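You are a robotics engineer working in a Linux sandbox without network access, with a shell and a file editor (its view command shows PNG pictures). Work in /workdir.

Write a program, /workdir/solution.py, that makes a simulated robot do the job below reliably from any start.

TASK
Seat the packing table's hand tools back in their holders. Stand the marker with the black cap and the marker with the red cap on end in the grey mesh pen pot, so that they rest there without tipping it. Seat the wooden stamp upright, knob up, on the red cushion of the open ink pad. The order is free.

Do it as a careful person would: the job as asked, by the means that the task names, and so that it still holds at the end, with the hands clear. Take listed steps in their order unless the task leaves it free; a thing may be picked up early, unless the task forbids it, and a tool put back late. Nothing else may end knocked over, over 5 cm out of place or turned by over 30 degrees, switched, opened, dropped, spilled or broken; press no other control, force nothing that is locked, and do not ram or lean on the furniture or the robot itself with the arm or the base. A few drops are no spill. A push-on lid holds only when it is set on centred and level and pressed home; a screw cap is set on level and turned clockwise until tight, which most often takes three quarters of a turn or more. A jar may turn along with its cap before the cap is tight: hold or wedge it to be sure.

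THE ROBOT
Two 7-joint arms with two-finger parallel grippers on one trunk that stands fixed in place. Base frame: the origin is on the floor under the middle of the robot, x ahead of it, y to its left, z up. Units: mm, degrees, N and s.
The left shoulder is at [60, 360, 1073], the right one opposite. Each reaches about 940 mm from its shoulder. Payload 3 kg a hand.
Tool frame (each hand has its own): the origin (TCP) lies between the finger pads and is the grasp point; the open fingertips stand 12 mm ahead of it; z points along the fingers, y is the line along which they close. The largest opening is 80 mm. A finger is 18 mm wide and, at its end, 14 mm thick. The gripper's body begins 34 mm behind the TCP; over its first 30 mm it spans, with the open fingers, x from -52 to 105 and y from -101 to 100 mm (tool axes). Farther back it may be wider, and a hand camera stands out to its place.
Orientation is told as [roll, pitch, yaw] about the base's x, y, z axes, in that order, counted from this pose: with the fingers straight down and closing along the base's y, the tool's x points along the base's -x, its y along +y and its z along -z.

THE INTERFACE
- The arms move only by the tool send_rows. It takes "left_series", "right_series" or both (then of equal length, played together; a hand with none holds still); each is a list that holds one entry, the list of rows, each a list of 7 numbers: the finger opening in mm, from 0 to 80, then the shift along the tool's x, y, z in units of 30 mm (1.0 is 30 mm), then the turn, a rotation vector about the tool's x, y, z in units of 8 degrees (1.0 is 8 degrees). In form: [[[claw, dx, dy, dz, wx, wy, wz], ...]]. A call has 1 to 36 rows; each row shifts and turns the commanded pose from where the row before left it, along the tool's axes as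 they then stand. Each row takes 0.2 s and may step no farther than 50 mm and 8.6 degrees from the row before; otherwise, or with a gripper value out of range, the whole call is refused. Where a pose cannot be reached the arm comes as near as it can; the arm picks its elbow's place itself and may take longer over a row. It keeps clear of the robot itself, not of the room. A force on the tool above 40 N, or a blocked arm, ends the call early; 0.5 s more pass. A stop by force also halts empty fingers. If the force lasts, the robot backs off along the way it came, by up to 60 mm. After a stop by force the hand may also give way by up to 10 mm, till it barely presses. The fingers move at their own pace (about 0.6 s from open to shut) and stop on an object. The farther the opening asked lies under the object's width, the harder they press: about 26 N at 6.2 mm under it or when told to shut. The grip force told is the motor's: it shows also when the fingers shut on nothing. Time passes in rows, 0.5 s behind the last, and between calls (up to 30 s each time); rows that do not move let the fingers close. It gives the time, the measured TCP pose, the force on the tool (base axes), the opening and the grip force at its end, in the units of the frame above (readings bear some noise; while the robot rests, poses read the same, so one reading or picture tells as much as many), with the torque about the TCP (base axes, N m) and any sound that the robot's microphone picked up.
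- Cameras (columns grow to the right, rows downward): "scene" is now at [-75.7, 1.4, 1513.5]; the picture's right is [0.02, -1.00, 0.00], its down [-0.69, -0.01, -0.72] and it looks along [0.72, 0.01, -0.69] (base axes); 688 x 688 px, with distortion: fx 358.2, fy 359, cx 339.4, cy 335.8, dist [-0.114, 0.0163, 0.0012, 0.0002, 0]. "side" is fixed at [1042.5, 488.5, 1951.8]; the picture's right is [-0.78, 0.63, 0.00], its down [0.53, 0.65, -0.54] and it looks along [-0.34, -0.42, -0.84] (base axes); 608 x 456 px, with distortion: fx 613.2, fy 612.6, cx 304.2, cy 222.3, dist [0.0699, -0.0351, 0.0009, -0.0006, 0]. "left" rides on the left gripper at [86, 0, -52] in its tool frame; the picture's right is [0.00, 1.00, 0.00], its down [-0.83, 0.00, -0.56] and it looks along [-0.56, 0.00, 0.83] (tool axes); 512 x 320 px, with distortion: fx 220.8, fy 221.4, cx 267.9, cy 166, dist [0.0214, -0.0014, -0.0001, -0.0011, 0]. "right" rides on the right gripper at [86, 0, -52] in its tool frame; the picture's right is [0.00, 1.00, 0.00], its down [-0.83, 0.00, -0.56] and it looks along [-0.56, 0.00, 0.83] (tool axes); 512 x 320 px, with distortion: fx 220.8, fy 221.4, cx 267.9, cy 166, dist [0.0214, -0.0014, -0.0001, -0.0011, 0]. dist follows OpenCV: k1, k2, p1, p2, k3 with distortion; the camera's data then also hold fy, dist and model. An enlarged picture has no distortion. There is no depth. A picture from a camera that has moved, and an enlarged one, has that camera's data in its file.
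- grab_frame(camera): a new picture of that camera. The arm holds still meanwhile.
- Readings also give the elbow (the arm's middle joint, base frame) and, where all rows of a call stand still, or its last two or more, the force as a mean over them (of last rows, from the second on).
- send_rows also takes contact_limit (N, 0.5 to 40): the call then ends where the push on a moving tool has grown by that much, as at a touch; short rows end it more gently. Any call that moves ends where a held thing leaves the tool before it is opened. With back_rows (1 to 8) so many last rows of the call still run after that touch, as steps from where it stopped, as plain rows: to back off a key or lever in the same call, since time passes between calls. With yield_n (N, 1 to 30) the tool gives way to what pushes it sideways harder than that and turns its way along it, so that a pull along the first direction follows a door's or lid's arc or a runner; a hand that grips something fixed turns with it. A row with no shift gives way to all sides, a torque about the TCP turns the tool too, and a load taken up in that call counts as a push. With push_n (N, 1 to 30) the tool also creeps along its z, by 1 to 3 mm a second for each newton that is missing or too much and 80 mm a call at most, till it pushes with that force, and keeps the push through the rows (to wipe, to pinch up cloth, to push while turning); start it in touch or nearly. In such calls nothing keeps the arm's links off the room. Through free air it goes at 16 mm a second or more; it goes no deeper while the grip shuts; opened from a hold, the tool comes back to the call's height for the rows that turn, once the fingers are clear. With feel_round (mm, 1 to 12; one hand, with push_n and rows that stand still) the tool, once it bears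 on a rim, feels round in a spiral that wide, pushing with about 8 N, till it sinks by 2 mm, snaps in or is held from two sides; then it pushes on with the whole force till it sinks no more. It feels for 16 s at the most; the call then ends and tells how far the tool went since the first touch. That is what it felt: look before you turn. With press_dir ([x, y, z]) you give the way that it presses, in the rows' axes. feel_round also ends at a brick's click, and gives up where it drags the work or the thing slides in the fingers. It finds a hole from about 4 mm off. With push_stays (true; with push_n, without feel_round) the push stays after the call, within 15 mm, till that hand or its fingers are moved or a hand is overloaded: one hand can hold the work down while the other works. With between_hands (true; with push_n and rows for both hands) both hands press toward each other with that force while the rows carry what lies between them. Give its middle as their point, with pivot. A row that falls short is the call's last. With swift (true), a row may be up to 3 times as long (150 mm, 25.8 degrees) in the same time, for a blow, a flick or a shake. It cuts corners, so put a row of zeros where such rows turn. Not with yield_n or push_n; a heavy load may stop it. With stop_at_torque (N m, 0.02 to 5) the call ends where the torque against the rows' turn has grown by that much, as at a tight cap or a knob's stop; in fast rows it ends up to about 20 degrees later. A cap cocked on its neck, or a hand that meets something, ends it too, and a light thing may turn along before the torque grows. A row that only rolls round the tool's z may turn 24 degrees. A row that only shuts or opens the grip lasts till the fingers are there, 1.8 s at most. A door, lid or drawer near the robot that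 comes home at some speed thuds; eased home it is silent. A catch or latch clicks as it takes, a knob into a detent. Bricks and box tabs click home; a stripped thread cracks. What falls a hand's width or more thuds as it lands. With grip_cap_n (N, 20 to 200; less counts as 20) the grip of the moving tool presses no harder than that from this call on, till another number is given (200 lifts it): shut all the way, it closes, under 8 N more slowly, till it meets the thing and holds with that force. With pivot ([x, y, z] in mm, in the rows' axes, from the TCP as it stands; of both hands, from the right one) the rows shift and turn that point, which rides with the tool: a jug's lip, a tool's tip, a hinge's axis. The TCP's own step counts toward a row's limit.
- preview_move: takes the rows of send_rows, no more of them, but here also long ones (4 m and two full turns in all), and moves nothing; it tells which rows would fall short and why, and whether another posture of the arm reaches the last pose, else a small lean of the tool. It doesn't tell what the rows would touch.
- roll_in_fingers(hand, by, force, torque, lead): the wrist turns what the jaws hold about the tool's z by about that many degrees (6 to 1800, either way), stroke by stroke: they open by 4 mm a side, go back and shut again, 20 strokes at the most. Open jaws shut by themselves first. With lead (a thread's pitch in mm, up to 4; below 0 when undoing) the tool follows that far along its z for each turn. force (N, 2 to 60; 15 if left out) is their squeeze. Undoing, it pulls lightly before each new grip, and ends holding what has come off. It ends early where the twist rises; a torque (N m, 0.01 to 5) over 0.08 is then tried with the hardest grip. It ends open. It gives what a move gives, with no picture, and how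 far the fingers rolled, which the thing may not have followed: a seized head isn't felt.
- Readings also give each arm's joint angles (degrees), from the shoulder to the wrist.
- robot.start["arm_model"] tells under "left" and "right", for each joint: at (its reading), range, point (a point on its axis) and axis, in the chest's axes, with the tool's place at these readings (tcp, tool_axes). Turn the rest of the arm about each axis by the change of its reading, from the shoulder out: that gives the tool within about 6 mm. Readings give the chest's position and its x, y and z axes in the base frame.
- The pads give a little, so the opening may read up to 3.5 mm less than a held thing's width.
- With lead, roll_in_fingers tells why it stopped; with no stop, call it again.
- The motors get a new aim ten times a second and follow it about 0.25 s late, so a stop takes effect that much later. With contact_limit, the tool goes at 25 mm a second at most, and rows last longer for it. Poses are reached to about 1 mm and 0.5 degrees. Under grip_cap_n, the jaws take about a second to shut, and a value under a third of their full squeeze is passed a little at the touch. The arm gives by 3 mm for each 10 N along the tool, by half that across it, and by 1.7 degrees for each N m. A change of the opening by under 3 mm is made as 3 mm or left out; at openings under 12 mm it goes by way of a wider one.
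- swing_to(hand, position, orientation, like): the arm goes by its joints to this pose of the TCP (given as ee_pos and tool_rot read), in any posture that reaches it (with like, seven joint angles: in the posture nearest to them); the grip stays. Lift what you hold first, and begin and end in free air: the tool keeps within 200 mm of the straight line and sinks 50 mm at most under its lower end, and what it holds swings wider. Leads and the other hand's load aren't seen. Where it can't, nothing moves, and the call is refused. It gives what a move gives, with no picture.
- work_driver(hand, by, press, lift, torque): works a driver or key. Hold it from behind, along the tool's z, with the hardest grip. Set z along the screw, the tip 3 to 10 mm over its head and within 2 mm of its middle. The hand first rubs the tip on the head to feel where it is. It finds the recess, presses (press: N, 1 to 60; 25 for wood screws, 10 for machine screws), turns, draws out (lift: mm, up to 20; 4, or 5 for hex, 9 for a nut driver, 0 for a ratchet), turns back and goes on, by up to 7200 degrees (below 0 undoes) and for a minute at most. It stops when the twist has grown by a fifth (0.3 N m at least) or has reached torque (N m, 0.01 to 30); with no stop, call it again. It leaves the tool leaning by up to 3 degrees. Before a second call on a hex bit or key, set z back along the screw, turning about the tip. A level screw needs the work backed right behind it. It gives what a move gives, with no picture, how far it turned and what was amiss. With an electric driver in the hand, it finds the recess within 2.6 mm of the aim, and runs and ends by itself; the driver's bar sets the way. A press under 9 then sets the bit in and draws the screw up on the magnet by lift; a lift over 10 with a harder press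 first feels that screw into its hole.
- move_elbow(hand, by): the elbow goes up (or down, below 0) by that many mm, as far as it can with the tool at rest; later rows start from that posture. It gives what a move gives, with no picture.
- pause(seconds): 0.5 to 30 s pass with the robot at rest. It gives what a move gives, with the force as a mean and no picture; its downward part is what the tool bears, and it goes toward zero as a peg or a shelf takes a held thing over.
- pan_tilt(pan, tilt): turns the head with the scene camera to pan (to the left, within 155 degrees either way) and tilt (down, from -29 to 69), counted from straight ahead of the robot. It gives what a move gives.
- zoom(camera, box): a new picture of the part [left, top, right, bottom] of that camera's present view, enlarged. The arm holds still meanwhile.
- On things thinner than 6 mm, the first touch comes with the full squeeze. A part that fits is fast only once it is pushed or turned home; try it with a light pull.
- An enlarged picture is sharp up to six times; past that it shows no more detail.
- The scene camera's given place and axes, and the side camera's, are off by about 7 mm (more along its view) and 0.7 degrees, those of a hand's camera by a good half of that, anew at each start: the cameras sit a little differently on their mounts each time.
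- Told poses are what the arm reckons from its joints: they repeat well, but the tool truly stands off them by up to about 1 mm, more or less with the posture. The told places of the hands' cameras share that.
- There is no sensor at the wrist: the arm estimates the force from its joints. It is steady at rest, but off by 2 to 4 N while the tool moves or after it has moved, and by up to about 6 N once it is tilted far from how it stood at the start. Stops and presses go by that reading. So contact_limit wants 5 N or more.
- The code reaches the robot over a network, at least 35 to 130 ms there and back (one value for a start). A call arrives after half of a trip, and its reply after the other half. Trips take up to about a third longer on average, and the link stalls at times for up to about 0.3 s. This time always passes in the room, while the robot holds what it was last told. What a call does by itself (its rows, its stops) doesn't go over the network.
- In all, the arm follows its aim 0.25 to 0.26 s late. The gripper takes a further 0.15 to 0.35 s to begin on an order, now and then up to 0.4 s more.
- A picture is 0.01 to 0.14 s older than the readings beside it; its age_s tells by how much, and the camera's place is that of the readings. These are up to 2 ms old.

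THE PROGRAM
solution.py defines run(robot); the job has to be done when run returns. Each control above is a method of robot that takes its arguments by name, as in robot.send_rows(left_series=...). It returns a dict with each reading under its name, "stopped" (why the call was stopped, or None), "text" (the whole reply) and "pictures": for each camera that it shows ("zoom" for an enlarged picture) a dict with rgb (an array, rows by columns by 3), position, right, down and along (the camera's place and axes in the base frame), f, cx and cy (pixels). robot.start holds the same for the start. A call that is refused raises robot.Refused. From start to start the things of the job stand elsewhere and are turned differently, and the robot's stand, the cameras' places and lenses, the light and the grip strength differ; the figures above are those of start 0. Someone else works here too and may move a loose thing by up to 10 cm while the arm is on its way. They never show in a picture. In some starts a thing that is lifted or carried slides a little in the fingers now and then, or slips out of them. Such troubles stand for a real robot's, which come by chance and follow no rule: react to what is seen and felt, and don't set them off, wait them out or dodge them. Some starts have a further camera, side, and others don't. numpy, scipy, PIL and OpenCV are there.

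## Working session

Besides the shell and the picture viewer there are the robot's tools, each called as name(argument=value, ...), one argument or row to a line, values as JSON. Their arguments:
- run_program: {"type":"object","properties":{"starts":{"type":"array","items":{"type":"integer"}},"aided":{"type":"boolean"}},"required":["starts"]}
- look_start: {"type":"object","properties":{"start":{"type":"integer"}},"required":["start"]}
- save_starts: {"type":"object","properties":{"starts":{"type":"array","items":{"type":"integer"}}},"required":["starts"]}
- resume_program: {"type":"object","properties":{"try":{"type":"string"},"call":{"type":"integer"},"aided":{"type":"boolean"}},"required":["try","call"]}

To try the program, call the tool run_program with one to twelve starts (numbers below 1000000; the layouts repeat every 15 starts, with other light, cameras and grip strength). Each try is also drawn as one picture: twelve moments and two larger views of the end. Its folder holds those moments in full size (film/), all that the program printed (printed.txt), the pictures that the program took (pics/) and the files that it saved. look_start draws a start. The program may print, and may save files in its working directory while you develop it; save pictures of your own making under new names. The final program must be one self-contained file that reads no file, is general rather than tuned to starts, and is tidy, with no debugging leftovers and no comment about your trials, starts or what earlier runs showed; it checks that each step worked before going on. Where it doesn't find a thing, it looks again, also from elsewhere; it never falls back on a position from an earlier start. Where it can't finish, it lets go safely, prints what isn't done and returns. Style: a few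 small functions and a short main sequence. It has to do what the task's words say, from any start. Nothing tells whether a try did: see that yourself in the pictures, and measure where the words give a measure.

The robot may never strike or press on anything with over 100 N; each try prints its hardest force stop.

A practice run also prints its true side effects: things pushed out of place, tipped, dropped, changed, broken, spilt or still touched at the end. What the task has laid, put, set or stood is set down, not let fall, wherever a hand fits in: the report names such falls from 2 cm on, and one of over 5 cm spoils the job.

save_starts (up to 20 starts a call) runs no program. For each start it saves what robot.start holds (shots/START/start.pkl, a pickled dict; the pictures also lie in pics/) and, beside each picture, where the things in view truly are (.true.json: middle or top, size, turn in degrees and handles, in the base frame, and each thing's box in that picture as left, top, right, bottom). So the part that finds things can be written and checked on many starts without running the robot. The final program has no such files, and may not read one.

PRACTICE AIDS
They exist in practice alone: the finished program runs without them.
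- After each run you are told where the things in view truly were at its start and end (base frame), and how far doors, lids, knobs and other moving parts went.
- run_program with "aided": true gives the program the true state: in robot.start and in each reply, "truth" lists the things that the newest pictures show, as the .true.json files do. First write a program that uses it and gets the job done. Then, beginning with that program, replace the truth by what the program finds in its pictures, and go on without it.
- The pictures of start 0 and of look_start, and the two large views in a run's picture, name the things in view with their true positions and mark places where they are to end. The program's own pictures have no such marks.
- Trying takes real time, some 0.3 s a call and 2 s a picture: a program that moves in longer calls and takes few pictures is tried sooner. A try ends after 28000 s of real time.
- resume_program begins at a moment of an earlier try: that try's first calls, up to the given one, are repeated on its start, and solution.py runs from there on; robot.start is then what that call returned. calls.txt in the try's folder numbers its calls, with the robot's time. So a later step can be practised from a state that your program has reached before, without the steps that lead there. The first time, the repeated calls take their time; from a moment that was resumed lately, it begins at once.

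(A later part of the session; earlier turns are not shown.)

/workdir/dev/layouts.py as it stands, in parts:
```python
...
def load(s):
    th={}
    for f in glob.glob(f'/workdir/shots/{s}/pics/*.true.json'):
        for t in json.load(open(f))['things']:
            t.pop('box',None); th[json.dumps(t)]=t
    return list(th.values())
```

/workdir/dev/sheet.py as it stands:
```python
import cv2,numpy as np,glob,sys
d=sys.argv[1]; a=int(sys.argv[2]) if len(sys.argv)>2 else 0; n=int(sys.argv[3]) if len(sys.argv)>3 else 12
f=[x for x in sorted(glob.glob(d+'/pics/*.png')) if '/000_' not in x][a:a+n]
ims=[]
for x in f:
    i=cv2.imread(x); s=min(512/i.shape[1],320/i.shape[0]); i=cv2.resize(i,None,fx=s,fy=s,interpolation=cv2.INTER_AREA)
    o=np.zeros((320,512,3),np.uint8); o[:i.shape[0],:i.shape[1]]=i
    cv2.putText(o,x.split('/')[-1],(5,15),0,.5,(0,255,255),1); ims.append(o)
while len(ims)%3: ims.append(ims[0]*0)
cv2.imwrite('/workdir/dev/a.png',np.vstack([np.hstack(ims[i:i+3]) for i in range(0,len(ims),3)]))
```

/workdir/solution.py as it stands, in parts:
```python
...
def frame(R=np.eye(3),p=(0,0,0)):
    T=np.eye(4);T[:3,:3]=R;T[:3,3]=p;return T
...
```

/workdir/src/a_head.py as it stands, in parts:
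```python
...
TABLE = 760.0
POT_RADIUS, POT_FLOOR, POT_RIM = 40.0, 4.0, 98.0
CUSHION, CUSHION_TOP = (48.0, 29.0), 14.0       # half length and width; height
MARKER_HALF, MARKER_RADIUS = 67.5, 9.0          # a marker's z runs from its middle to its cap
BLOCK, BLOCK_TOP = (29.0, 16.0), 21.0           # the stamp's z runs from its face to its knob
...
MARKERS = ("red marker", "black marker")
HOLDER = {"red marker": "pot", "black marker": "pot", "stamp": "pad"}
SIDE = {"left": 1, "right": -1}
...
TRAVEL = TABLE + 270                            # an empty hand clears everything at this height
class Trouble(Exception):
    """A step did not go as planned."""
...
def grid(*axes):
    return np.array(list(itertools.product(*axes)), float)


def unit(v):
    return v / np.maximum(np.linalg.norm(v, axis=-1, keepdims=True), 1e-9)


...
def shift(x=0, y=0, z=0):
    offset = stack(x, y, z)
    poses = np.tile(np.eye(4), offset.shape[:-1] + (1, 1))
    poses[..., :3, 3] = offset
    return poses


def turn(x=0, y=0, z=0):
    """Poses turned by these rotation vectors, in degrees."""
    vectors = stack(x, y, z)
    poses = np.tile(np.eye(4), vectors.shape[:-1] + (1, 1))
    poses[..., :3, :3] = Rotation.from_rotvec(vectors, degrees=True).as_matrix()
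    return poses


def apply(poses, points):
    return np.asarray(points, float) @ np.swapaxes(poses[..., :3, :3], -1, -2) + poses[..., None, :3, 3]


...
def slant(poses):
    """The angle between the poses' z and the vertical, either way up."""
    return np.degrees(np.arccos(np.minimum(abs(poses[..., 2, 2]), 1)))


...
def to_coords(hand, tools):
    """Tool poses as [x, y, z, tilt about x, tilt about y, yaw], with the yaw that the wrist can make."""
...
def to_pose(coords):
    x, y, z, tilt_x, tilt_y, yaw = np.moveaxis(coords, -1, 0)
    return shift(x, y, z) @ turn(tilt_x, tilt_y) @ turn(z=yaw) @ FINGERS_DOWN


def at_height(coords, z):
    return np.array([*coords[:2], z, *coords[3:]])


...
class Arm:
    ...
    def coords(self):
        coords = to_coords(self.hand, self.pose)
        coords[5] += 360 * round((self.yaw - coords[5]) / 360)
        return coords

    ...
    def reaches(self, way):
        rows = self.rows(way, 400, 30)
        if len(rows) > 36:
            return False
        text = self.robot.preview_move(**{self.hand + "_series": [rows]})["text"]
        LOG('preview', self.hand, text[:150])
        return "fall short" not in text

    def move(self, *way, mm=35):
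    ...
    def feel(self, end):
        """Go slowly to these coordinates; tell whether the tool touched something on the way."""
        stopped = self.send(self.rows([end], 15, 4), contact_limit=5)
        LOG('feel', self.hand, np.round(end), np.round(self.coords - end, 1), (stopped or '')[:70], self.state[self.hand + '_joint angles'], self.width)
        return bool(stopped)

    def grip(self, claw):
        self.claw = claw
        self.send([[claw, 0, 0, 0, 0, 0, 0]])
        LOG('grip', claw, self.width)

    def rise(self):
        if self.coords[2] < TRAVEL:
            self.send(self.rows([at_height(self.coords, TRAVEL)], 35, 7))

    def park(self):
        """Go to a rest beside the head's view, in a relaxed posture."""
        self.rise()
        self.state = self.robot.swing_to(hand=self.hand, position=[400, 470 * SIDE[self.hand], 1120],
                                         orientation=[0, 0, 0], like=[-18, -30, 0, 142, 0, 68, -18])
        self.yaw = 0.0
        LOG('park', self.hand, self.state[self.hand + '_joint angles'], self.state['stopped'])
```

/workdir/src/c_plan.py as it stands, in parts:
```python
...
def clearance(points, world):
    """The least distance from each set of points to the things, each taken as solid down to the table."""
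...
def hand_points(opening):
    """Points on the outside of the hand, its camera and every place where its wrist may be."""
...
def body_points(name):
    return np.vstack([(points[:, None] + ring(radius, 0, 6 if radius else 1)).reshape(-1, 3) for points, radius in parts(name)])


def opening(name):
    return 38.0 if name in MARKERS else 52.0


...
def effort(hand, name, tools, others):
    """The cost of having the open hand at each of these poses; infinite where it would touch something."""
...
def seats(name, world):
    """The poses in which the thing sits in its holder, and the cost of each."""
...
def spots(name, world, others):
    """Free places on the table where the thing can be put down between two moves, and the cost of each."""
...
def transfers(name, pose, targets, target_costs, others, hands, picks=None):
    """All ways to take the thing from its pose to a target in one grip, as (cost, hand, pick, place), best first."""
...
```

View /workdir/dev/a.png

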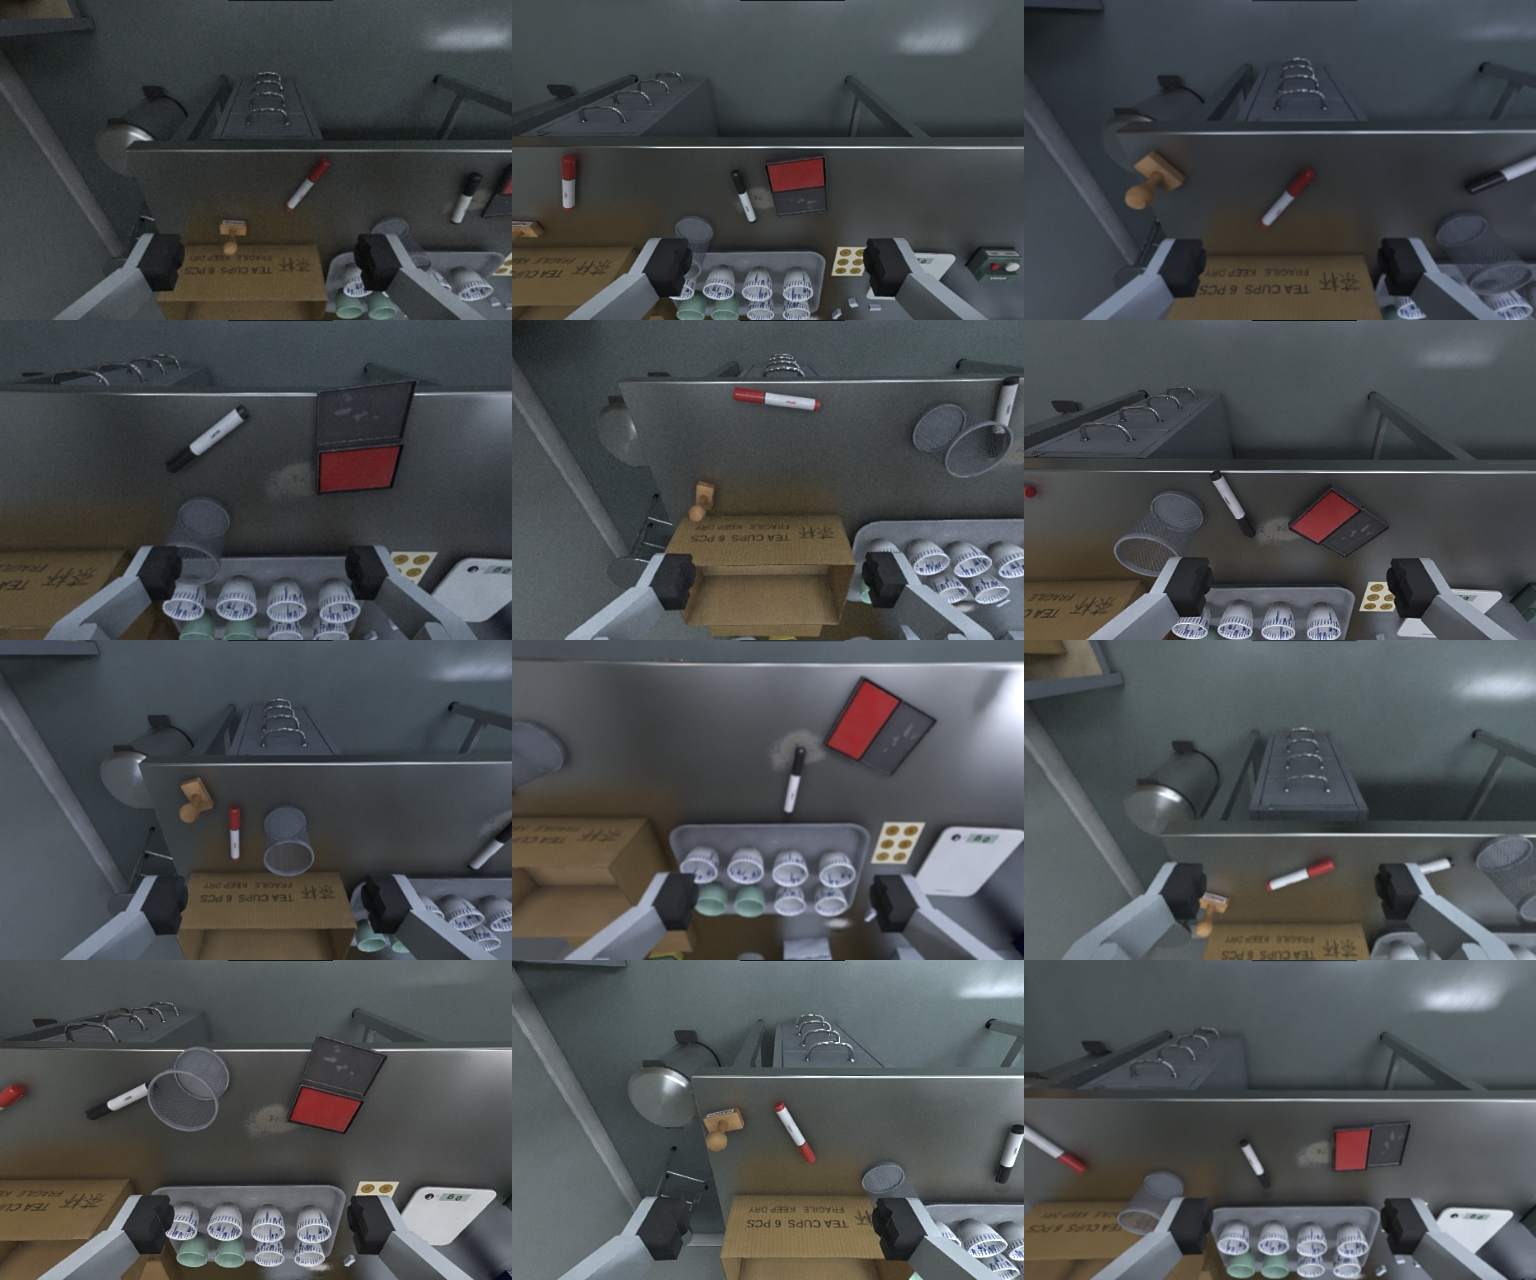

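```bash
cd /workdir; cat > src/b_aided.py <<'E'

# ---------------------------------------------------------------- aided stand-in for the eyes
import pickle
RECORD = []
def LOG(*a):
    print(*a)

def zoom_on(robot, camera, cam, point, radius):
    d = np.asarray(point) - cam["position"]
    depth = d @ cam["along"]
    u, v, r = cam["cx"] + cam["f"] * d @ cam["right"] / depth, cam["cy"] + cam["f"] * d @ cam["down"] / depth, cam["f"] * radius / depth
    h, w = cam["rgb"].shape[:2]
    box = np.clip([u - r, v - r, u + r, v + r], 0, [w, h, w, h])
    if min(box[2] - box[0], box[3] - box[1]) < 10:
        box = np.array([0, 0, w, h])
    return robot.zoom(camera=camera, box=[float(b) for b in box])

def keep(label, name, reply, camera, arm=None):
    p = dict(list(reply["pictures"].values())[0]); p["rgb"] = cv2.imencode(".png", p["rgb"])[1]
    RECORD.append(dict(label=label, name=name, camera=camera, picture=p, truth=reply["truth"], tool=arm and arm.pose, width=arm and arm.width))
    pickle.dump(RECORD, open("record.pkl", "wb"))

def true_pose(name, truth, guess):
    key = {"pot": "pen pot", "pad": "ink pad", "stamp": "inspection stamp"}.get(name, "marker pen")
    ts = [t for t in truth if t["name"] == key and ("top" if name == "pad" else "centre") in t]
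    if not ts:
        return None
    t = min(ts, key=lambda t: np.linalg.norm(np.array(t.get("centre", t.get("top"))) - guess[:3, 3]))
    if name == "pad":
        return shift(*t["top"][:2], TABLE) @ turn(z=t["yaw"])
    if name == "pot":
        return shift(*t["centre"][:2], TABLE)
    if name == "stamp":
        if t["tilt"] > 3:
            LOG("   stamp tilted", t)
        if t["tilt"] > 50:
            raise SystemExit
        R = turn(z=t["yaw"])
        if guess[2, 3] > TABLE + 5:
            R = guess.copy(); R[:3, 3] = 0
        return shift(*t["centre"]) @ R @ shift(z=-38.5)
    up = 1 if guess[2, 2] >= 0 else -1
    return shift(*t["centre"]) @ turn(z=t["yaw"]) @ turn(y=90 - up * t["tilt"])

def survey(robot, arms, world):
    first = not world
    r = robot.grab_frame(camera="scene"); cam = r["pictures"]["scene"]; truth = list(r["truth"])
    keep("head", None, zoom_on(robot, "scene", cam, [720, -100, 780], 560), "scene")
    for hand, arm in arms.items():
        arm.state = robot.pause(seconds=0.5)
        r = robot.grab_frame(camera=hand); keep("park", None, r, hand, arm); truth += r["truth"]
        LOG("mount", hand, np.round(apply(np.linalg.inv(arm.pose), [r["pictures"][hand]["position"]]), 1))
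        if first:
            keep("fingers", None, robot.zoom(camera=hand, box=[110, 200, 430, 320]), hand, arm)
    if first:
        ms = sorted({tuple(t["centre"]) for t in truth if t["name"] == "marker pen"}, key=lambda c: c[1])
        world = {"red marker": shift(*ms[0]), "black marker": shift(*ms[1]), "pot": shift(), "pad": shift(), "stamp": shift()}
        key = [int(t["centre"][0]) for t in truth if t["name"] == "ink pad" and "centre" in t][0]
        x, y = {710: (865, -330), 730: (915, -280), 652: (865, -280), 697: (865, -330), 671: (815, -330), 634: (815, -330), 682: (865, -380), 691: (865, -330),
                751: (865, -330), 723: (865, -330), 674: (865, -330), 744: (865, -280), 766: (865, -380)}.get(key, (815, -330))
        if key == 744 and ms[0][0] > 700: x, y = 915, -330
        world["carton"] = shift(x, y, TABLE)
    for name in world:
        if name != "carton":
            world[name] = true_pose(name, truth, world[name])
            LOG("survey", name, np.round(world[name][:3, 3]), np.round(slant(world[name])))
    for name in world:
        if name != "carton" and (first or name == "pot" or name == "stamp"):
            keep("headzoom", name, zoom_on(robot, "scene", cam, world[name][:3, 3] + [0, 0, 40], 130), "scene")
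            hand = "left" if world[name][1, 3] > 0 else "right"
            c = [r for r in RECORD if r["label"] == "park" and r["camera"] == hand][-1]["picture"]
            keep("parkzoom", name, zoom_on(robot, hand, dict(c, rgb=np.zeros((320, 512))), world[name][:3, 3] + [0, 0, 40], 100), hand, arms[hand])
    return world

def look(arm, name, guess, label):
    r = arm.robot.grab_frame(camera=arm.hand); keep(label, name, r, arm.hand, arm)
    truth = r["truth"] + arm.robot.grab_frame(camera="scene")["truth"] * 1 if true_pose(name, r["truth"], guess) is None else r["truth"]
    pose = true_pose(name, truth, guess)
    if pose is None:
        raise Trouble(f"the {name} is out of sight")
    if name in MARKERS:
        a, b = guess[:3, 2], pose[:3, 2]
        rot = turn(*unit(np.cross(a, b)) * np.degrees(np.arccos(np.clip(a @ b, -1, 1))))
        R = guess.copy(); R[:3, 3] = 0
        pose = shift(*pose[:3, 3]) @ rot @ R
    LOG("look", label, name, np.round(pose[:3, 3] - guess[:3, 3], 1), np.round(np.degrees(Rotation.from_matrix(pose[:3, :3] @ guess[:3, :3].T).as_rotvec()), 1))
    return pose
E
cat > src/d_steps.py <<'E'

def carry_way(hand, name, start, held, place, others):
    """Up from the start, across just high enough to clear everything, to a stop short of the place."""
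    start, place = to_coords(hand, start), to_coords(hand, place)
    short = place + [place[4], -place[3], 0, 0, 0, 0]      # a tilted hand sees its goal only from a little way back
    points = np.vstack([hand_points(opening(name)), apply(held, body_points(name))])
    path = to_pose(np.vstack([np.linspace(start, short, 30), np.linspace(short, place, 4)]))
    for z in max(start[2], place[2]) + np.arange(30, 300, 10):
        path[:, 2, 3] = z
        swept = apply(path, points)
        if swept[..., 2].min() > TABLE + 10 and clearance(swept, others).min() > 18:
            break
    return [at_height(start, z), at_height(short, z), at_height(place, z), place]


def first_reachable(arms, name, pose, options, others):
    """The best of these transfers that the arm can follow from where it stands."""
    tried = []
    for option in options:
        _, hand, pick, place = option
        if any(h == hand and abs(p - pick)[:3, :3].max() + abs(q - place)[:3, :3].max() < 0.2 for h, p, q in tried):
            continue
        tried.append((hand, pick, place))
        start = to_coords(hand, pick)
        way = carry_way(hand, name, pick, np.linalg.inv(pick) @ pose, place, others)
        if arms[hand].reaches([at_height(start, TRAVEL), start, *way]):
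            return option
        if len(tried) == 25:
            break
    return None


def without(world, name):
    return {k: v for k, v in world.items() if k != name}


def plan(arms, name, world):
    """The next transfer for this thing and whether it ends in the holder; None where there is none."""
    pose, others, goals = world[name], without(world, name), seats(name, world)
    direct = transfers(name, pose, *goals, others, SIDE)
    option = first_reachable(arms, name, pose, [o for o in direct if o[0] < 7], others)
    if option:
        return option, True
    relays, onward = [], {}
    for cost, hand, pick, place in transfers(name, pose, *spots(name, world, others), others, SIDE):
        spot = place @ np.linalg.inv(pick) @ pose
        key = tuple(np.round(spot[:3].ravel(), 1))
        if key not in onward and len(onward) < 60:
            onward[key] = min([o[0] for o in transfers(name, spot, *goals, others, SIDE)[:1]], default=np.inf)
        if np.isfinite(onward.get(key, np.inf)):
            relays.append((cost + onward[key], hand, pick, place))
    option = first_reachable(arms, name, pose, sorted(relays, key=lambda o: o[0]), others)
    return (option, False) if option else None


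# ---------------------------------------------------------------- handling

def in_holder(name, world):
    if name not in world or HOLDER[name] not in world:
        return False
    pose = np.linalg.inv(world[HOLDER[name]]) @ world[name]
    if name == "stamp":
        corners = apply(pose, grid([-BLOCK[0], BLOCK[0]], [-BLOCK[1], BLOCK[1]], [0]))
        return slant(pose) < 8 and (abs(corners[:, :2]) < np.add(CUSHION, 1)).all()
    return slant(pose) < 40 and np.hypot(*pose[:2, 3]) < POT_RADIUS - MARKER_RADIUS and pose[2, 3] < POT_RIM


def take(arm, name, world, pick):
    """Look at the thing from close above, grip it and return its pose in the tool's frame."""
    start = to_coords(arm.hand, pick)
    arm.claw = opening(name)
    arm.move(at_height(start, TRAVEL), at_height(start, start[2] + 110))
    for height in (35, 0):
        seen = look(arm, name, world[name], "pick")
        if np.linalg.norm(seen[:3, 3] - world[name][:3, 3]) > 20:
            raise Trouble(f"the {name} has been moved")
        pick, world[name] = seen @ np.linalg.inv(world[name]) @ pick, seen
        start = to_coords(arm.hand, pick)
        if arm.feel(at_height(start, start[2] + height)) and arm.coords[2] > start[2] + height + 4:
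            raise Trouble(f"the hand met something on its way down to the {name}")
    held = np.linalg.inv(arm.pose) @ world[name]
    arm.grip(0)
    if arm.width < 10:
        raise Trouble(f"the fingers missed the {name}")
    return held


def put(arm, name, world, held, place, final):
    """Carry the thing over, look at it and its holder again, set it down and let go."""
    others = without(world, name)
    way = carry_way(arm.hand, name, arm.pose, held, place, others)
    arm.move(way[0])
    held = np.linalg.inv(arm.pose) @ look(arm, name, arm.pose @ held, "held")
    arm.move(way[1])
    held = np.linalg.inv(arm.pose) @ look(arm, name, arm.pose @ held, "held")
    if final:
        holder = HOLDER[name]
        others[holder] = world[holder] = look(arm, holder, world[holder], "holder")
        targets, costs = seats(name, world)
    else:
        targets, costs = spots(name, world, others)
    places = targets @ np.linalg.inv(held)
    costs = costs + effort(arm.hand, name, places, others) + abs(to_coords(arm.hand, places) - way[3]) @ [.02, .02, 0, .1, .1, .1]
    way = carry_way(arm.hand, name, arm.pose, held, places[np.argmin(costs)], others)
    way[2][2] = arm.coords[2]
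    arm.move(way[2])
    look(arm, name, arm.pose @ held, "held")
    if final:
        look(arm, HOLDER[name], world[HOLDER[name]], "holder2")
    end = at_height(way[3], way[3][2] - 6)
    arm.feel(end)
    world[name] = arm.pose @ held
    look(arm, name, arm.pose @ held, "down")
    arm.grip(opening(name))


def run(robot):
    arms = {hand: Arm(robot, hand) for hand in SIDE}
    robot.pan_tilt(pan=-5, tilt=43)
    world = {}
    for _ in range(12):
        for arm in arms.values():
            if not world or arm.claw != 80:
                arm.rise()
                arm.claw = 80
                arm.grip(80)
                arm.park()
        world = survey(robot, arms, world)
        todo = [name for name in HOLDER if not in_holder(name, world)]
        LOG("todo", todo)
        step = next(((name, *p) for name in todo if (p := plan(arms, name, world))), None)
        if not step:
            break
        name, (cost, hand, pick, place), final = step
        LOG("STEP", name, hand, final, round(cost, 1), np.round(to_coords(hand, pick)), np.round(to_coords(hand, place)))
        try:
            put(arms[hand], name, world, take(arms[hand], name, world, pick), place, final)
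        except Trouble as trouble:
            print("TROUBLE", trouble, arms[hand].state["text"].split("\n")[0], arms[hand].state.get("sound"), np.round(arms[hand].coords))
    print("RESULT todo", todo)
E
cat src/a_head.py src/b_aided.py src/c_plan.py src/d_steps.py > solution.py; python3 -c "import solution"
```

```text
(no output)
```

run_program(
  starts=[0],
  aided=true,
)

```text
start 0: the program crashed; ended at 11 s after 13 calls; force stops 0; side effects: none; picture: runs/005_start0/film.png
truly, at the start (base frame, mm): marker pen middle [626.0, -64.0, 769.0], turned 105.0 degrees; pen pot top [730.0, 57.0, 764.0], turned -12.0 degrees; marker pen middle [737.0, -243.0, 769.0], turned -15.0 degrees; inspection stamp middle [783.0, -481.0, 798.0], turned -147.0 degrees; ink pad top [674.0, 253.0, 774.0], turned -92.0 degrees; pen pot middle [730.0, 57.0, 809.0], turned -12.0 degrees; ink pad middle [710.0, 252.0, 768.0], turned -92.0 degrees
truly, at the end (base frame, mm): marker pen middle [626.0, -64.0, 769.0], turned 105.0 degrees; pen pot top [730.0, 57.0, 764.0], turned -12.0 degrees; marker pen middle [737.0, -243.0, 769.0], turned -15.0 degrees; inspection stamp middle [783.0, -481.0, 798.0], turned -147.0 degrees; ink pad top [674.0, 253.0, 774.0], turned -92.0 degrees
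grip 80 80.1
park left [-18.8, -36.1, 1.0, 145.5, 0.4, 70.7, -18.3] None
grip 80 80.1
park right [-19.0, -36.4, 0.8, 145.7, 0.6, 70.5, -18.4] None
mount left [[ 86.2  -0.3 -50.7]]
mount right [[ 86.7  -0.9 -52.4]]
Traceback (most recent call last):
  File "solution.py", line 524, in run
    world = survey(robot, arms, world)
  File "solution.py", line 239, in survey
    key = [int(t["centre"][0]) for t in truth if t["name"] == "ink pad" and "centre" in t][0]
          ~~~~~~~~~~~~~~~~~~~~~~~~~~~~~~~~~~~~~~~~~~~~~~~~~~~~~~~~~~~~~~~~~~~~~~~~~~~~~~~~^^^
IndexError: list index out of range
```

```bash
cd /workdir; python3 dev/sheet.py runs/005_start0; ls runs/005_start0; python3 -c "
import pickle
for r in pickle.load(open('runs/005_start0/record.pkl','rb')): print(r['label'],r['camera'],[(t['name'],'centre' in t) for t in r['truth']])
"
```

```text
calls.txt
film
film.png
pics
printed.txt
record.pkl
solution.py
head scene [('marker pen', True), ('pen pot', False), ('marker pen', True), ('inspection stamp', True), ('ink pad', False)]
park left [('marker pen', True), ('pen pot', False), ('marker pen', True), ('inspection stamp', True), ('ink pad', False)]
fingers left [('marker pen', True), ('pen pot', False), ('marker pen', True), ('inspection stamp', True), ('ink pad', False)]
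park right [('marker pen', True), ('pen pot', False), ('marker pen', True), ('inspection stamp', True), ('ink pad', False)]
fingers right [('marker pen', True), ('pen pot', False), ('marker pen', True), ('inspection stamp', True), ('ink pad', False)]
```

View /workdir/dev/a.png

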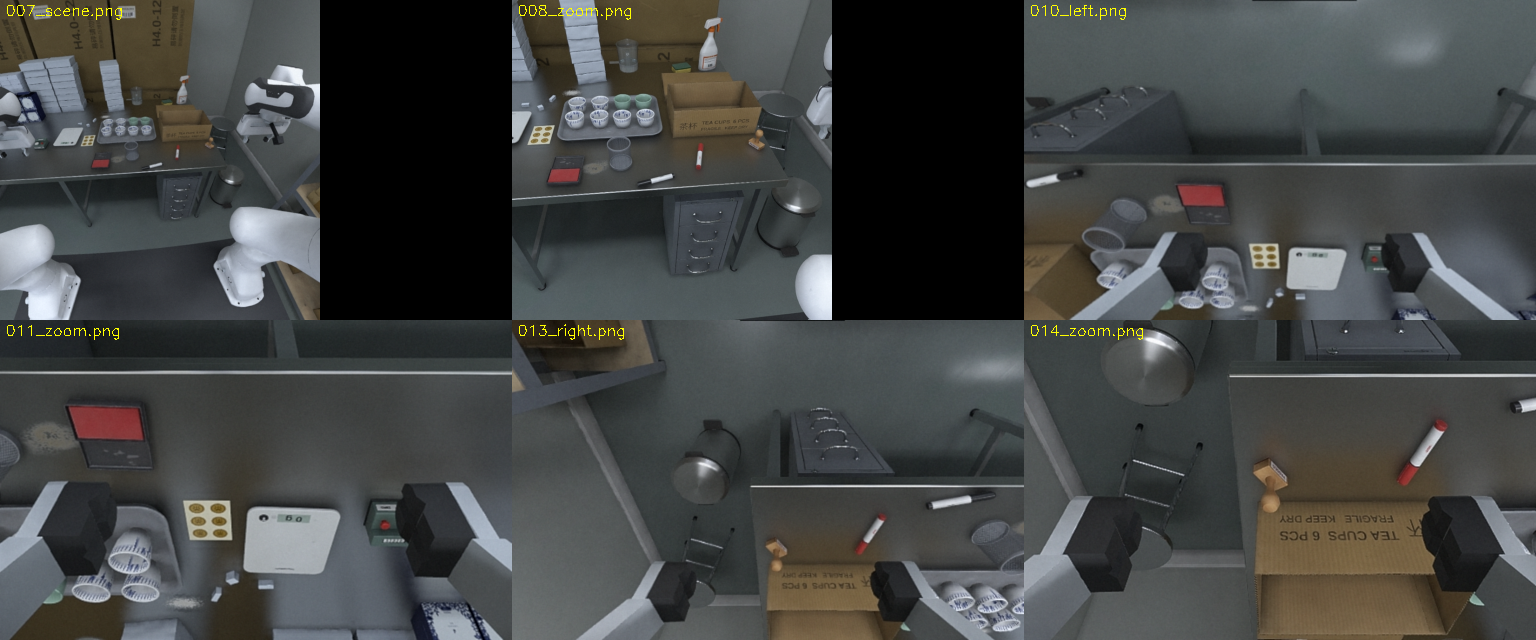

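```bash
cd /workdir; python3 - <<'E'
import re
s=open('src/b_aided.py').read()
s=s.replace('''("top" if name == "pad" else "centre")''','''("top" if name in ("pad", "pot") else "centre")''')
s=s.replace('''return shift(*t["centre"][:2], TABLE)''','''return shift(*t["top"][:2], TABLE)''')
a=s.index('        key = [int'); b=s.index('        world["carton"]')
s=s[:a]+'''        key = [tuple(int(v) for v in t["top"][:2]) for t in truth if t["name"] == "ink pad" and "top" in t][0]
        x, y = {(674,253): (865, -330), (694,279): (915, -280), (688,280): (865, -280), (675,225): (865, -330), (707,267): (815, -330), (619,246): (815, -330), (654,219): (865, -380), (661,279): (865, -330),
                (736,255): (865, -330), (687,236): (865, -330), (703,225): (865, -330), (665,278): (865, -330), (728,282): (865, -280), (767,196): (865, -380), (747,260): (915, -330)}[key]
'''+s[b:]
open('src/b_aided.py','w').write(s)
s=open('src/a_head.py').read()
s=s.replace('''position=[400, 470 * SIDE[self.hand], 1120],
                                         orientation=[0, 0, 0], like=[-18, -30, 0, 142, 0, 68, -18])
        self.yaw = 0.0''','''position=[430, 470 * SIDE[self.hand], 1130],
                                         orientation=[0, -12, -40 * SIDE[self.hand]], like=[-18, -30, 0, 142, 0, 60, -58])
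        self.yaw = 0.0''')
open('src/a_head.py','w').write(s)
E
cat src/a_head.py src/b_aided.py src/c_plan.py src/d_steps.py > solution.py; python3 -c "import solution"
```

```text
(no output)
```

run_program(
  starts=[0],
  aided=true,
)

```text
start 0: the program ran to its end; ended at 154 s after 130 calls; force stops 0; side effects: stamp tipped; picture: runs/006_start0/film.png
truly, at the start (base frame, mm): marker pen middle [626.0, -64.0, 769.0], turned 105.0 degrees; pen pot top [730.0, 57.0, 764.0], turned -12.0 degrees; marker pen middle [737.0, -243.0, 769.0], turned -15.0 degrees; inspection stamp middle [783.0, -481.0, 798.0], turned -147.0 degrees; ink pad top [674.0, 253.0, 774.0], turned -92.0 degrees; pen pot middle [730.0, 57.0, 809.0], turned -12.0 degrees; ink pad middle [710.0, 252.0, 768.0], turned -92.0 degrees
truly, at the end (base frame, mm): marker pen middle [725.0, 55.0, 825.0], turned -139.0 degrees; pen pot top [730.0, 57.0, 764.0], turned -12.0 degrees; marker pen middle [730.0, 35.0, 830.0], turned 52.0 degrees; inspection stamp middle [732.0, -426.0, 776.0], turned 168.0 degrees; ink pad top [674.0, 253.0, 774.0], turned -92.0 degrees
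truly, parts that move: top drawer slides from 0 (shut) to 315 (open) mm: 0 at the start, 0 to 0 on the way, 0 at the end; second drawer slides from 0 (shut) to 315 (open) mm: 0 at the start, 0 to 0 on the way, 0 at the end
8.  -48.  -30.] [ 1.1  0.4 -0.5  0.1  0.3 -0.2] [47.4, 34.4, -1.0, 84.8, -62.0, 63.2, 108.4] 15.9
look held black marker [ 4.5 -3.  -1.8] [ 7.7 12.3 -0.1]
look holder pot [0. 0. 0.] [0. 0. 0.]
move right [ 7.21e+02  5.80e+01  1.03e+03 -1.00e+00 -1.15e+02  1.80e+02] [-0.6 -0.7  0.   0.3 -0.1  0.3] [63.5, 45.7, -27.2, 96.8, -130.4, 74.1, -16.5] 15.9
look held black marker [-1.4  0.6  0.6] [ 0.1 18.1 -0. ]
look holder2 pot [0. 0. 0.] [0. 0. 0.]
feel right [ 721.   58.  778.   -1. -115.  180.] [  0.2  -0.2 151.8   0.3  -0.    0.2] stopped in row 8 (right hand): the force on the tool changed by as muc [61.2, 58.1, -24.1, 90.6, -127.5, 78.7, -12.7] 15.9
look down black marker [-1.2  0.1  0.7] [ 0. 18. -0.]
grip 38.0 38.1
grip 80 80.1
park right [-12.9, -35.1, -6.9, 145.1, 6.9, 63.7, -61.6] None
mount left [[ 86.2   0.  -50.7]]
mount right [[ 87.1  -0.4 -52.6]]
survey red marker [725.  55. 825.] 32.0
survey black marker [730.  35. 830.] 4.0
survey pot [730.  57. 760.] 0.0
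survey pad [674. 253. 760.] 0.0
survey stamp [ 783. -481.  760.] 0.0
todo ['stamp']
preview right every row is in reach
STEP stamp right True 3.0 [ 783. -481.  824.    0.  -42.    0.] [674. 253. 838.  34. -24.  55.]
move right [ 783. -481.  934.    0.  -42.    0.] [-0.2  0.2  0.   0.1  0.1 -0.2] [-18.9, 33.3, 15.4, 108.5, 40.6, -3.3, -50.3] 51.9
look pick stamp [0. 0. 0.] [0. 0. 0.]
feel right [ 783. -481.  858.    0.  -42.    0.] [ 0.2 -0.   0.4  0.2  0.1 -0.1]  [-26.2, 44.4, 24.4, 105.7, 37.6, -11.5, -54.1] 51.9
look pick stamp [0. 0. 0.] [0. 0. 0.]
feel right [ 783. -481.  824.    0.  -42.    0.] [ 0.4  0.1 -0.7 -0.2 -0.2  0.1]  [-28.3, 50.3, 27.0, 103.8, 34.5, -15.4, -54.8] 51.9
grip 0 28.5
move right [ 783. -481.  988.   -0.  -42.    0.] [-0.1  0.2  0.2 -0.1  0.  -0.1] [-13.6, 26.8, 8.3, 109.7, 36.1, 2.3, -43.3] 28.5
look held stamp [ 0.4 -0.1 -0.4] [0. 0. 0.]
TROUBLE the right arm stopped: stopped in row 7 (right hand): the held thing left the tool; the commanded pose is now the measured one time_s: 146.1 None [ 741. -261.  987.   11.  -37.   17.]
grip 80 79.2
park right [-13.0, -35.2, -6.9, 145.2, 7.0, 63.4, -61.7] None
mount left [[ 86.3  -0.1 -50.7]]
mount right [[ 86.9  -0.4 -52.7]]
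survey red marker [725.  55. 825.] 32.0
survey black marker [730.  35. 830.] 4.0
survey pot [730.  57. 760.] 0.0
survey pad [674. 253. 760.] 0.0
   stamp tilted {'name': 'inspection stamp', 'centre': [732.0, -426.0, 776.0], 'size': [58.0, 32.0, 77.0], 'yaw': 168.0, 'tilt': 91, 'foot_top_z': [759.0, 792.0]}
```

```bash
cd /workdir; sed -n 1,75p runs/006_start0/printed.txt | cut -c1-230
```

```text
grip 80 80.1
park left [-13.1, -35.1, -6.8, 145.1, 7.2, 63.8, -61.9] None
grip 80 80.1
park right [-13.1, -35.1, -6.8, 145.1, 7.1, 63.6, -61.7] None
mount left [[ 86.3  -0.1 -50.7]]
mount right [[ 87.1  -0.6 -52.5]]
survey red marker [ 737. -243.  769.] 90.0
survey black marker [626. -64. 769.] 90.0
survey pot [730.  57. 760.] 0.0
survey pad [674. 253. 760.] 0.0
survey stamp [ 783. -481.  760.] 0.0
todo ['red marker', 'black marker', 'stamp']
preview right every row is in reach
STEP red marker right False 7.3 [ 713. -237.  773.    0.   -0.  165.] [ 707. -222.  773.    0.   -0.  135.]
move right [ 713. -237.  883.    0.   -0.  165.] [-0.8  1.3  0.4  0.2 -0.1  0.3] [7.7, 32.8, 3.5, 100.7, -2.4, 46.6, -153.0] 38.4
look pick red marker [0. 0. 0.] [0. 0. 0.]
feel right [ 713. -237.  808.    0.   -0.  165.] [-0.1 -0.6 -0.3  0.1  0.1 -0.2]  [7.4, 40.8, 3.5, 99.8, -3.4, 39.5, -152.1] 38.4
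look pick red marker [0. 0. 0.] [0. 0. 0.]
feel right [ 713. -237.  773.    0.   -0.  165.] [-0.3  0.3 -0.1 -0.3  0.2  0.2]  [9.0, 44.8, 1.9, 98.5, -2.6, 36.9, -152.8] 38.1
grip 0 15.6
move right [ 713. -236.  803.   -0.    0.  165.] [-0.7 -1.7 -0.8 -0.2  0.1 -0.1] [8.6, 41.3, 2.3, 99.7, -2.8, 39.3, -152.7] 15.6
look held red marker [1.7 0.1 1.7] [-0.5 -1.9 -0. ]
move right [ 707. -222.  803.    0.    0.  135.] [ 0.7  1.3  0.3  0.  -0.   0.3] [14.4, 41.0, -2.5, 100.2, 2.6, 38.8, -124.8] 15.6
look held red marker [-2.3 -0.2 -2.1] [ 0.1  0.1 -0.1]
TROUBLE the right arm stopped: stopped in row 1 (right hand): the held thing left the tool; the commanded pose is now the measured one time_s: 32.6 None [ 708. -222.  804.    1.    1.  135.]
grip 80 80.1
park right [-12.9, -35.0, -7.0, 144.9, 7.0, 63.9, -61.3] None
mount left [[ 86.2  -0.2 -50.7]]
mount right [[ 87.1  -0.6 -52.6]]
survey red marker [ 723. -238.  769.] 90.0
survey black marker [626. -64. 769.] 90.0
survey pot [730.  57. 760.] 0.0
survey pad [674. 253. 760.] 0.0
survey stamp [ 783. -481.  760.] 0.0
todo ['red marker', 'black marker', 'stamp']
preview right every row is in reach
STEP red marker right True 5.6 [ 688. -203.  776.  -25.  -25.  135.] [746.  50. 880.  55.  -0.  90.]
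move right [ 688. -203.  886.  -25.  -25.  135.] [ 0.6  0.3  1.5 -0.2 -0.4  0.1] [7.6, 28.3, 11.8, 111.8, -63.8, 41.3, -67.5] 37.8
look pick red marker [0. 0. 0.] [0. 0. 0.]
feel right [ 688. -203.  811.  -25.  -25.  135.] [-0.2 -0.3 -1.2  0.3  0.2  0.1]  [7.9, 37.5, 10.6, 108.7, -71.1, 38.4, -59.9] 37.8
look pick red marker [0. 0. 0.] [0. 0. 0.]
feel right [ 688. -203.  776.  -25.  -25.  135.] [ 0.   0.4  0.6 -0.3  0.3 -0.2]  [9.4, 41.9, 9.2, 106.2, -73.3, 38.1, -56.7] 37.8
grip 0 15.9
move right [ 688. -203.  990.  -25.  -24.  135.] [-1.3 -1.5 -0.5  0.2 -0.2  0.1] [4.3, 17.8, 16.4, 112.5, -53.3, 47.6, -79.1] 15.9
look held red marker [-0.9  0.6  0.5] [-0.6 -0.6  0.9]
move right [746.  -5. 990.  55.  -0.  90.] [ 1.1  0.1  0.3  0.1 -0.3 -0. ] [-17.4, 52.0, 51.2, 85.4, 23.0, 41.1, -91.6] 15.9
look held red marker [-1.2  0.7 -0.7] [0.8 1.4 0. ]
look holder pot [0. 0. 0.] [0. 0. 0.]
move right [747.  49. 991.  55.   0.  90.] [-0.6 -0.8  0.6  0.1  0.3  0.2] [-10.2, 54.8, 49.6, 79.4, 21.2, 40.4, -88.0] 15.9
look held red marker [-0.4 -0.3 -0.6] [-0.1 -0.1 -0. ]
look holder2 pot [0. 0. 0.] [0. 0. 0.]
feel right [747.  49. 874.  55.   0.  90.] [-0.2 -1.1  6.4 -0.  -0.1 -0.2] stopped in row 8 (right hand): the force on the tool changed by as muc [-8.3, 65.3, 47.8, 77.7, 20.2, 34.7, -94.7] 15.9
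look down red marker [0.2 0.1 0.1] [ 0.  -0.1  0. ]
grip 38.0 38.1
grip 80 79.8
park right [-13.3, -35.1, -6.6, 145.1, 7.1, 63.7, -61.6] None
mount left [[ 86.2  -0.  -50.7]]
mount right [[ 87.1  -0.5 -52.5]]
survey red marker [747.  56. 831.] 0.0
survey black marker [626. -64. 769.] 90.0
survey pot [730.  57. 760.] 0.0
survey pad [674. 253. 760.] 0.0
survey stamp [ 783. -481.  760.] 0.0
todo ['black marker', 'stamp']
preview right every row is in reach
STEP black marker right True 5.8 [ 639. -111.  776.   34.    9.  -75.] [708.  60. 880. -28. -48. -30.]
move right [ 639. -111.  886.   34.    9.  -75.] [-1.   2.   1.2  0.2 -0.1 -0. ] [0.2, 30.2, 17.7, 109.0, 36.9, 47.7, 64.0] 38.1
look pick black marker [0. 0. 0.] [0. 0. 0.]
feel right [ 639. -111.  811.   34.    9.  -75.] [ 0.  -0.1 -0.2  0.1 -0.1 -0.1]  [-0.5, 39.5, 18.8, 107.2, 36.7, 41.3, 60.1] 38.1
look pick black marker [0. 0. 0.] [0. 0. 0.]
feel right [ 639. -111.  776.   34.    9.  -75.] [-0.1 -0.2  0.   0.1  0.2  0.4]  [-0.1, 44.0, 18.6, 105.4, 36.7, 39.3, 58.0] 38.1
grip 0 15.9
move right [ 639. -112. 1030.   33.    9.  -75.] [ 0.1 -0.8  0.9  0.1  0.1 -0.1] [-1.4, 17.8, 17.7, 105.2, 33.7, 62.4, 73.0] 15.9
look held black marker [ 0.7  0.2 -4.1] [-4.5 -1.2  1. ]
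move right [ 660.   88. 1030.  -28.  -48.  -30.] [ 1.1  0.4 -0.5  0.1  0.3 -0.2] [47.4, 34.4, -1.0, 84.8, -62.0, 63.2, 108.4] 15.9
```

View /workdir/runs/006_start0/film.png

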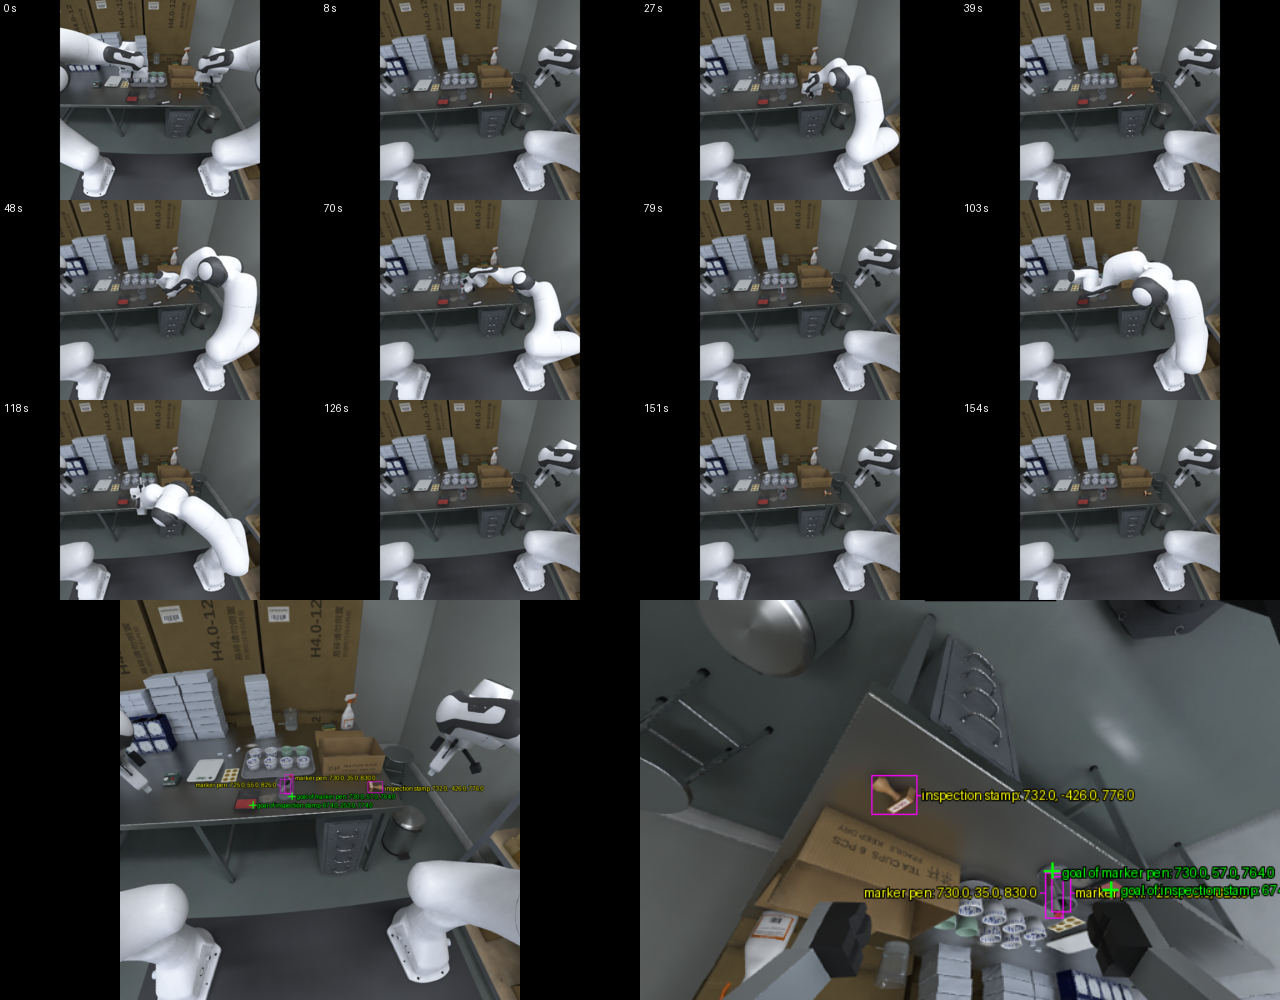

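```bash
cd /workdir; cat > dev/rec.py <<'E'
import cv2,numpy as np,pickle,sys
R=pickle.load(open(sys.argv[1]+'/record.pkl','rb'))
labels=sys.argv[2].split(',')
sel=[(i,r) for i,r in enumerate(R) if r['label'] in labels]
a=int(sys.argv[3]) if len(sys.argv)>3 else 0
ims=[]
for k,r in sel[a:a+15]:
    i=cv2.imdecode(r['picture']['rgb'],1)[...,::-1]; s=min(512/i.shape[1],320/i.shape[0]); i=cv2.resize(i,None,fx=s,fy=s,interpolation=cv2.INTER_AREA)
    o=np.zeros((320,512,3),np.uint8); o[:i.shape[0],:i.shape[1]]=i
    cv2.putText(o,f"{k} {r['label']} {r['name']} {r['camera']}",(5,15),0,.5,(0,255,255),1); ims.append(o)
while len(ims)%3: ims.append(ims[0]*0)
cv2.imwrite('/workdir/dev/a.png',np.vstack([np.hstack(ims[i:i+3]) for i in range(0,len(ims),3)]))
print(len(sel))
E
python3 dev/rec.py runs/006_start0 held,holder,holder2,down
```

```text
15
```

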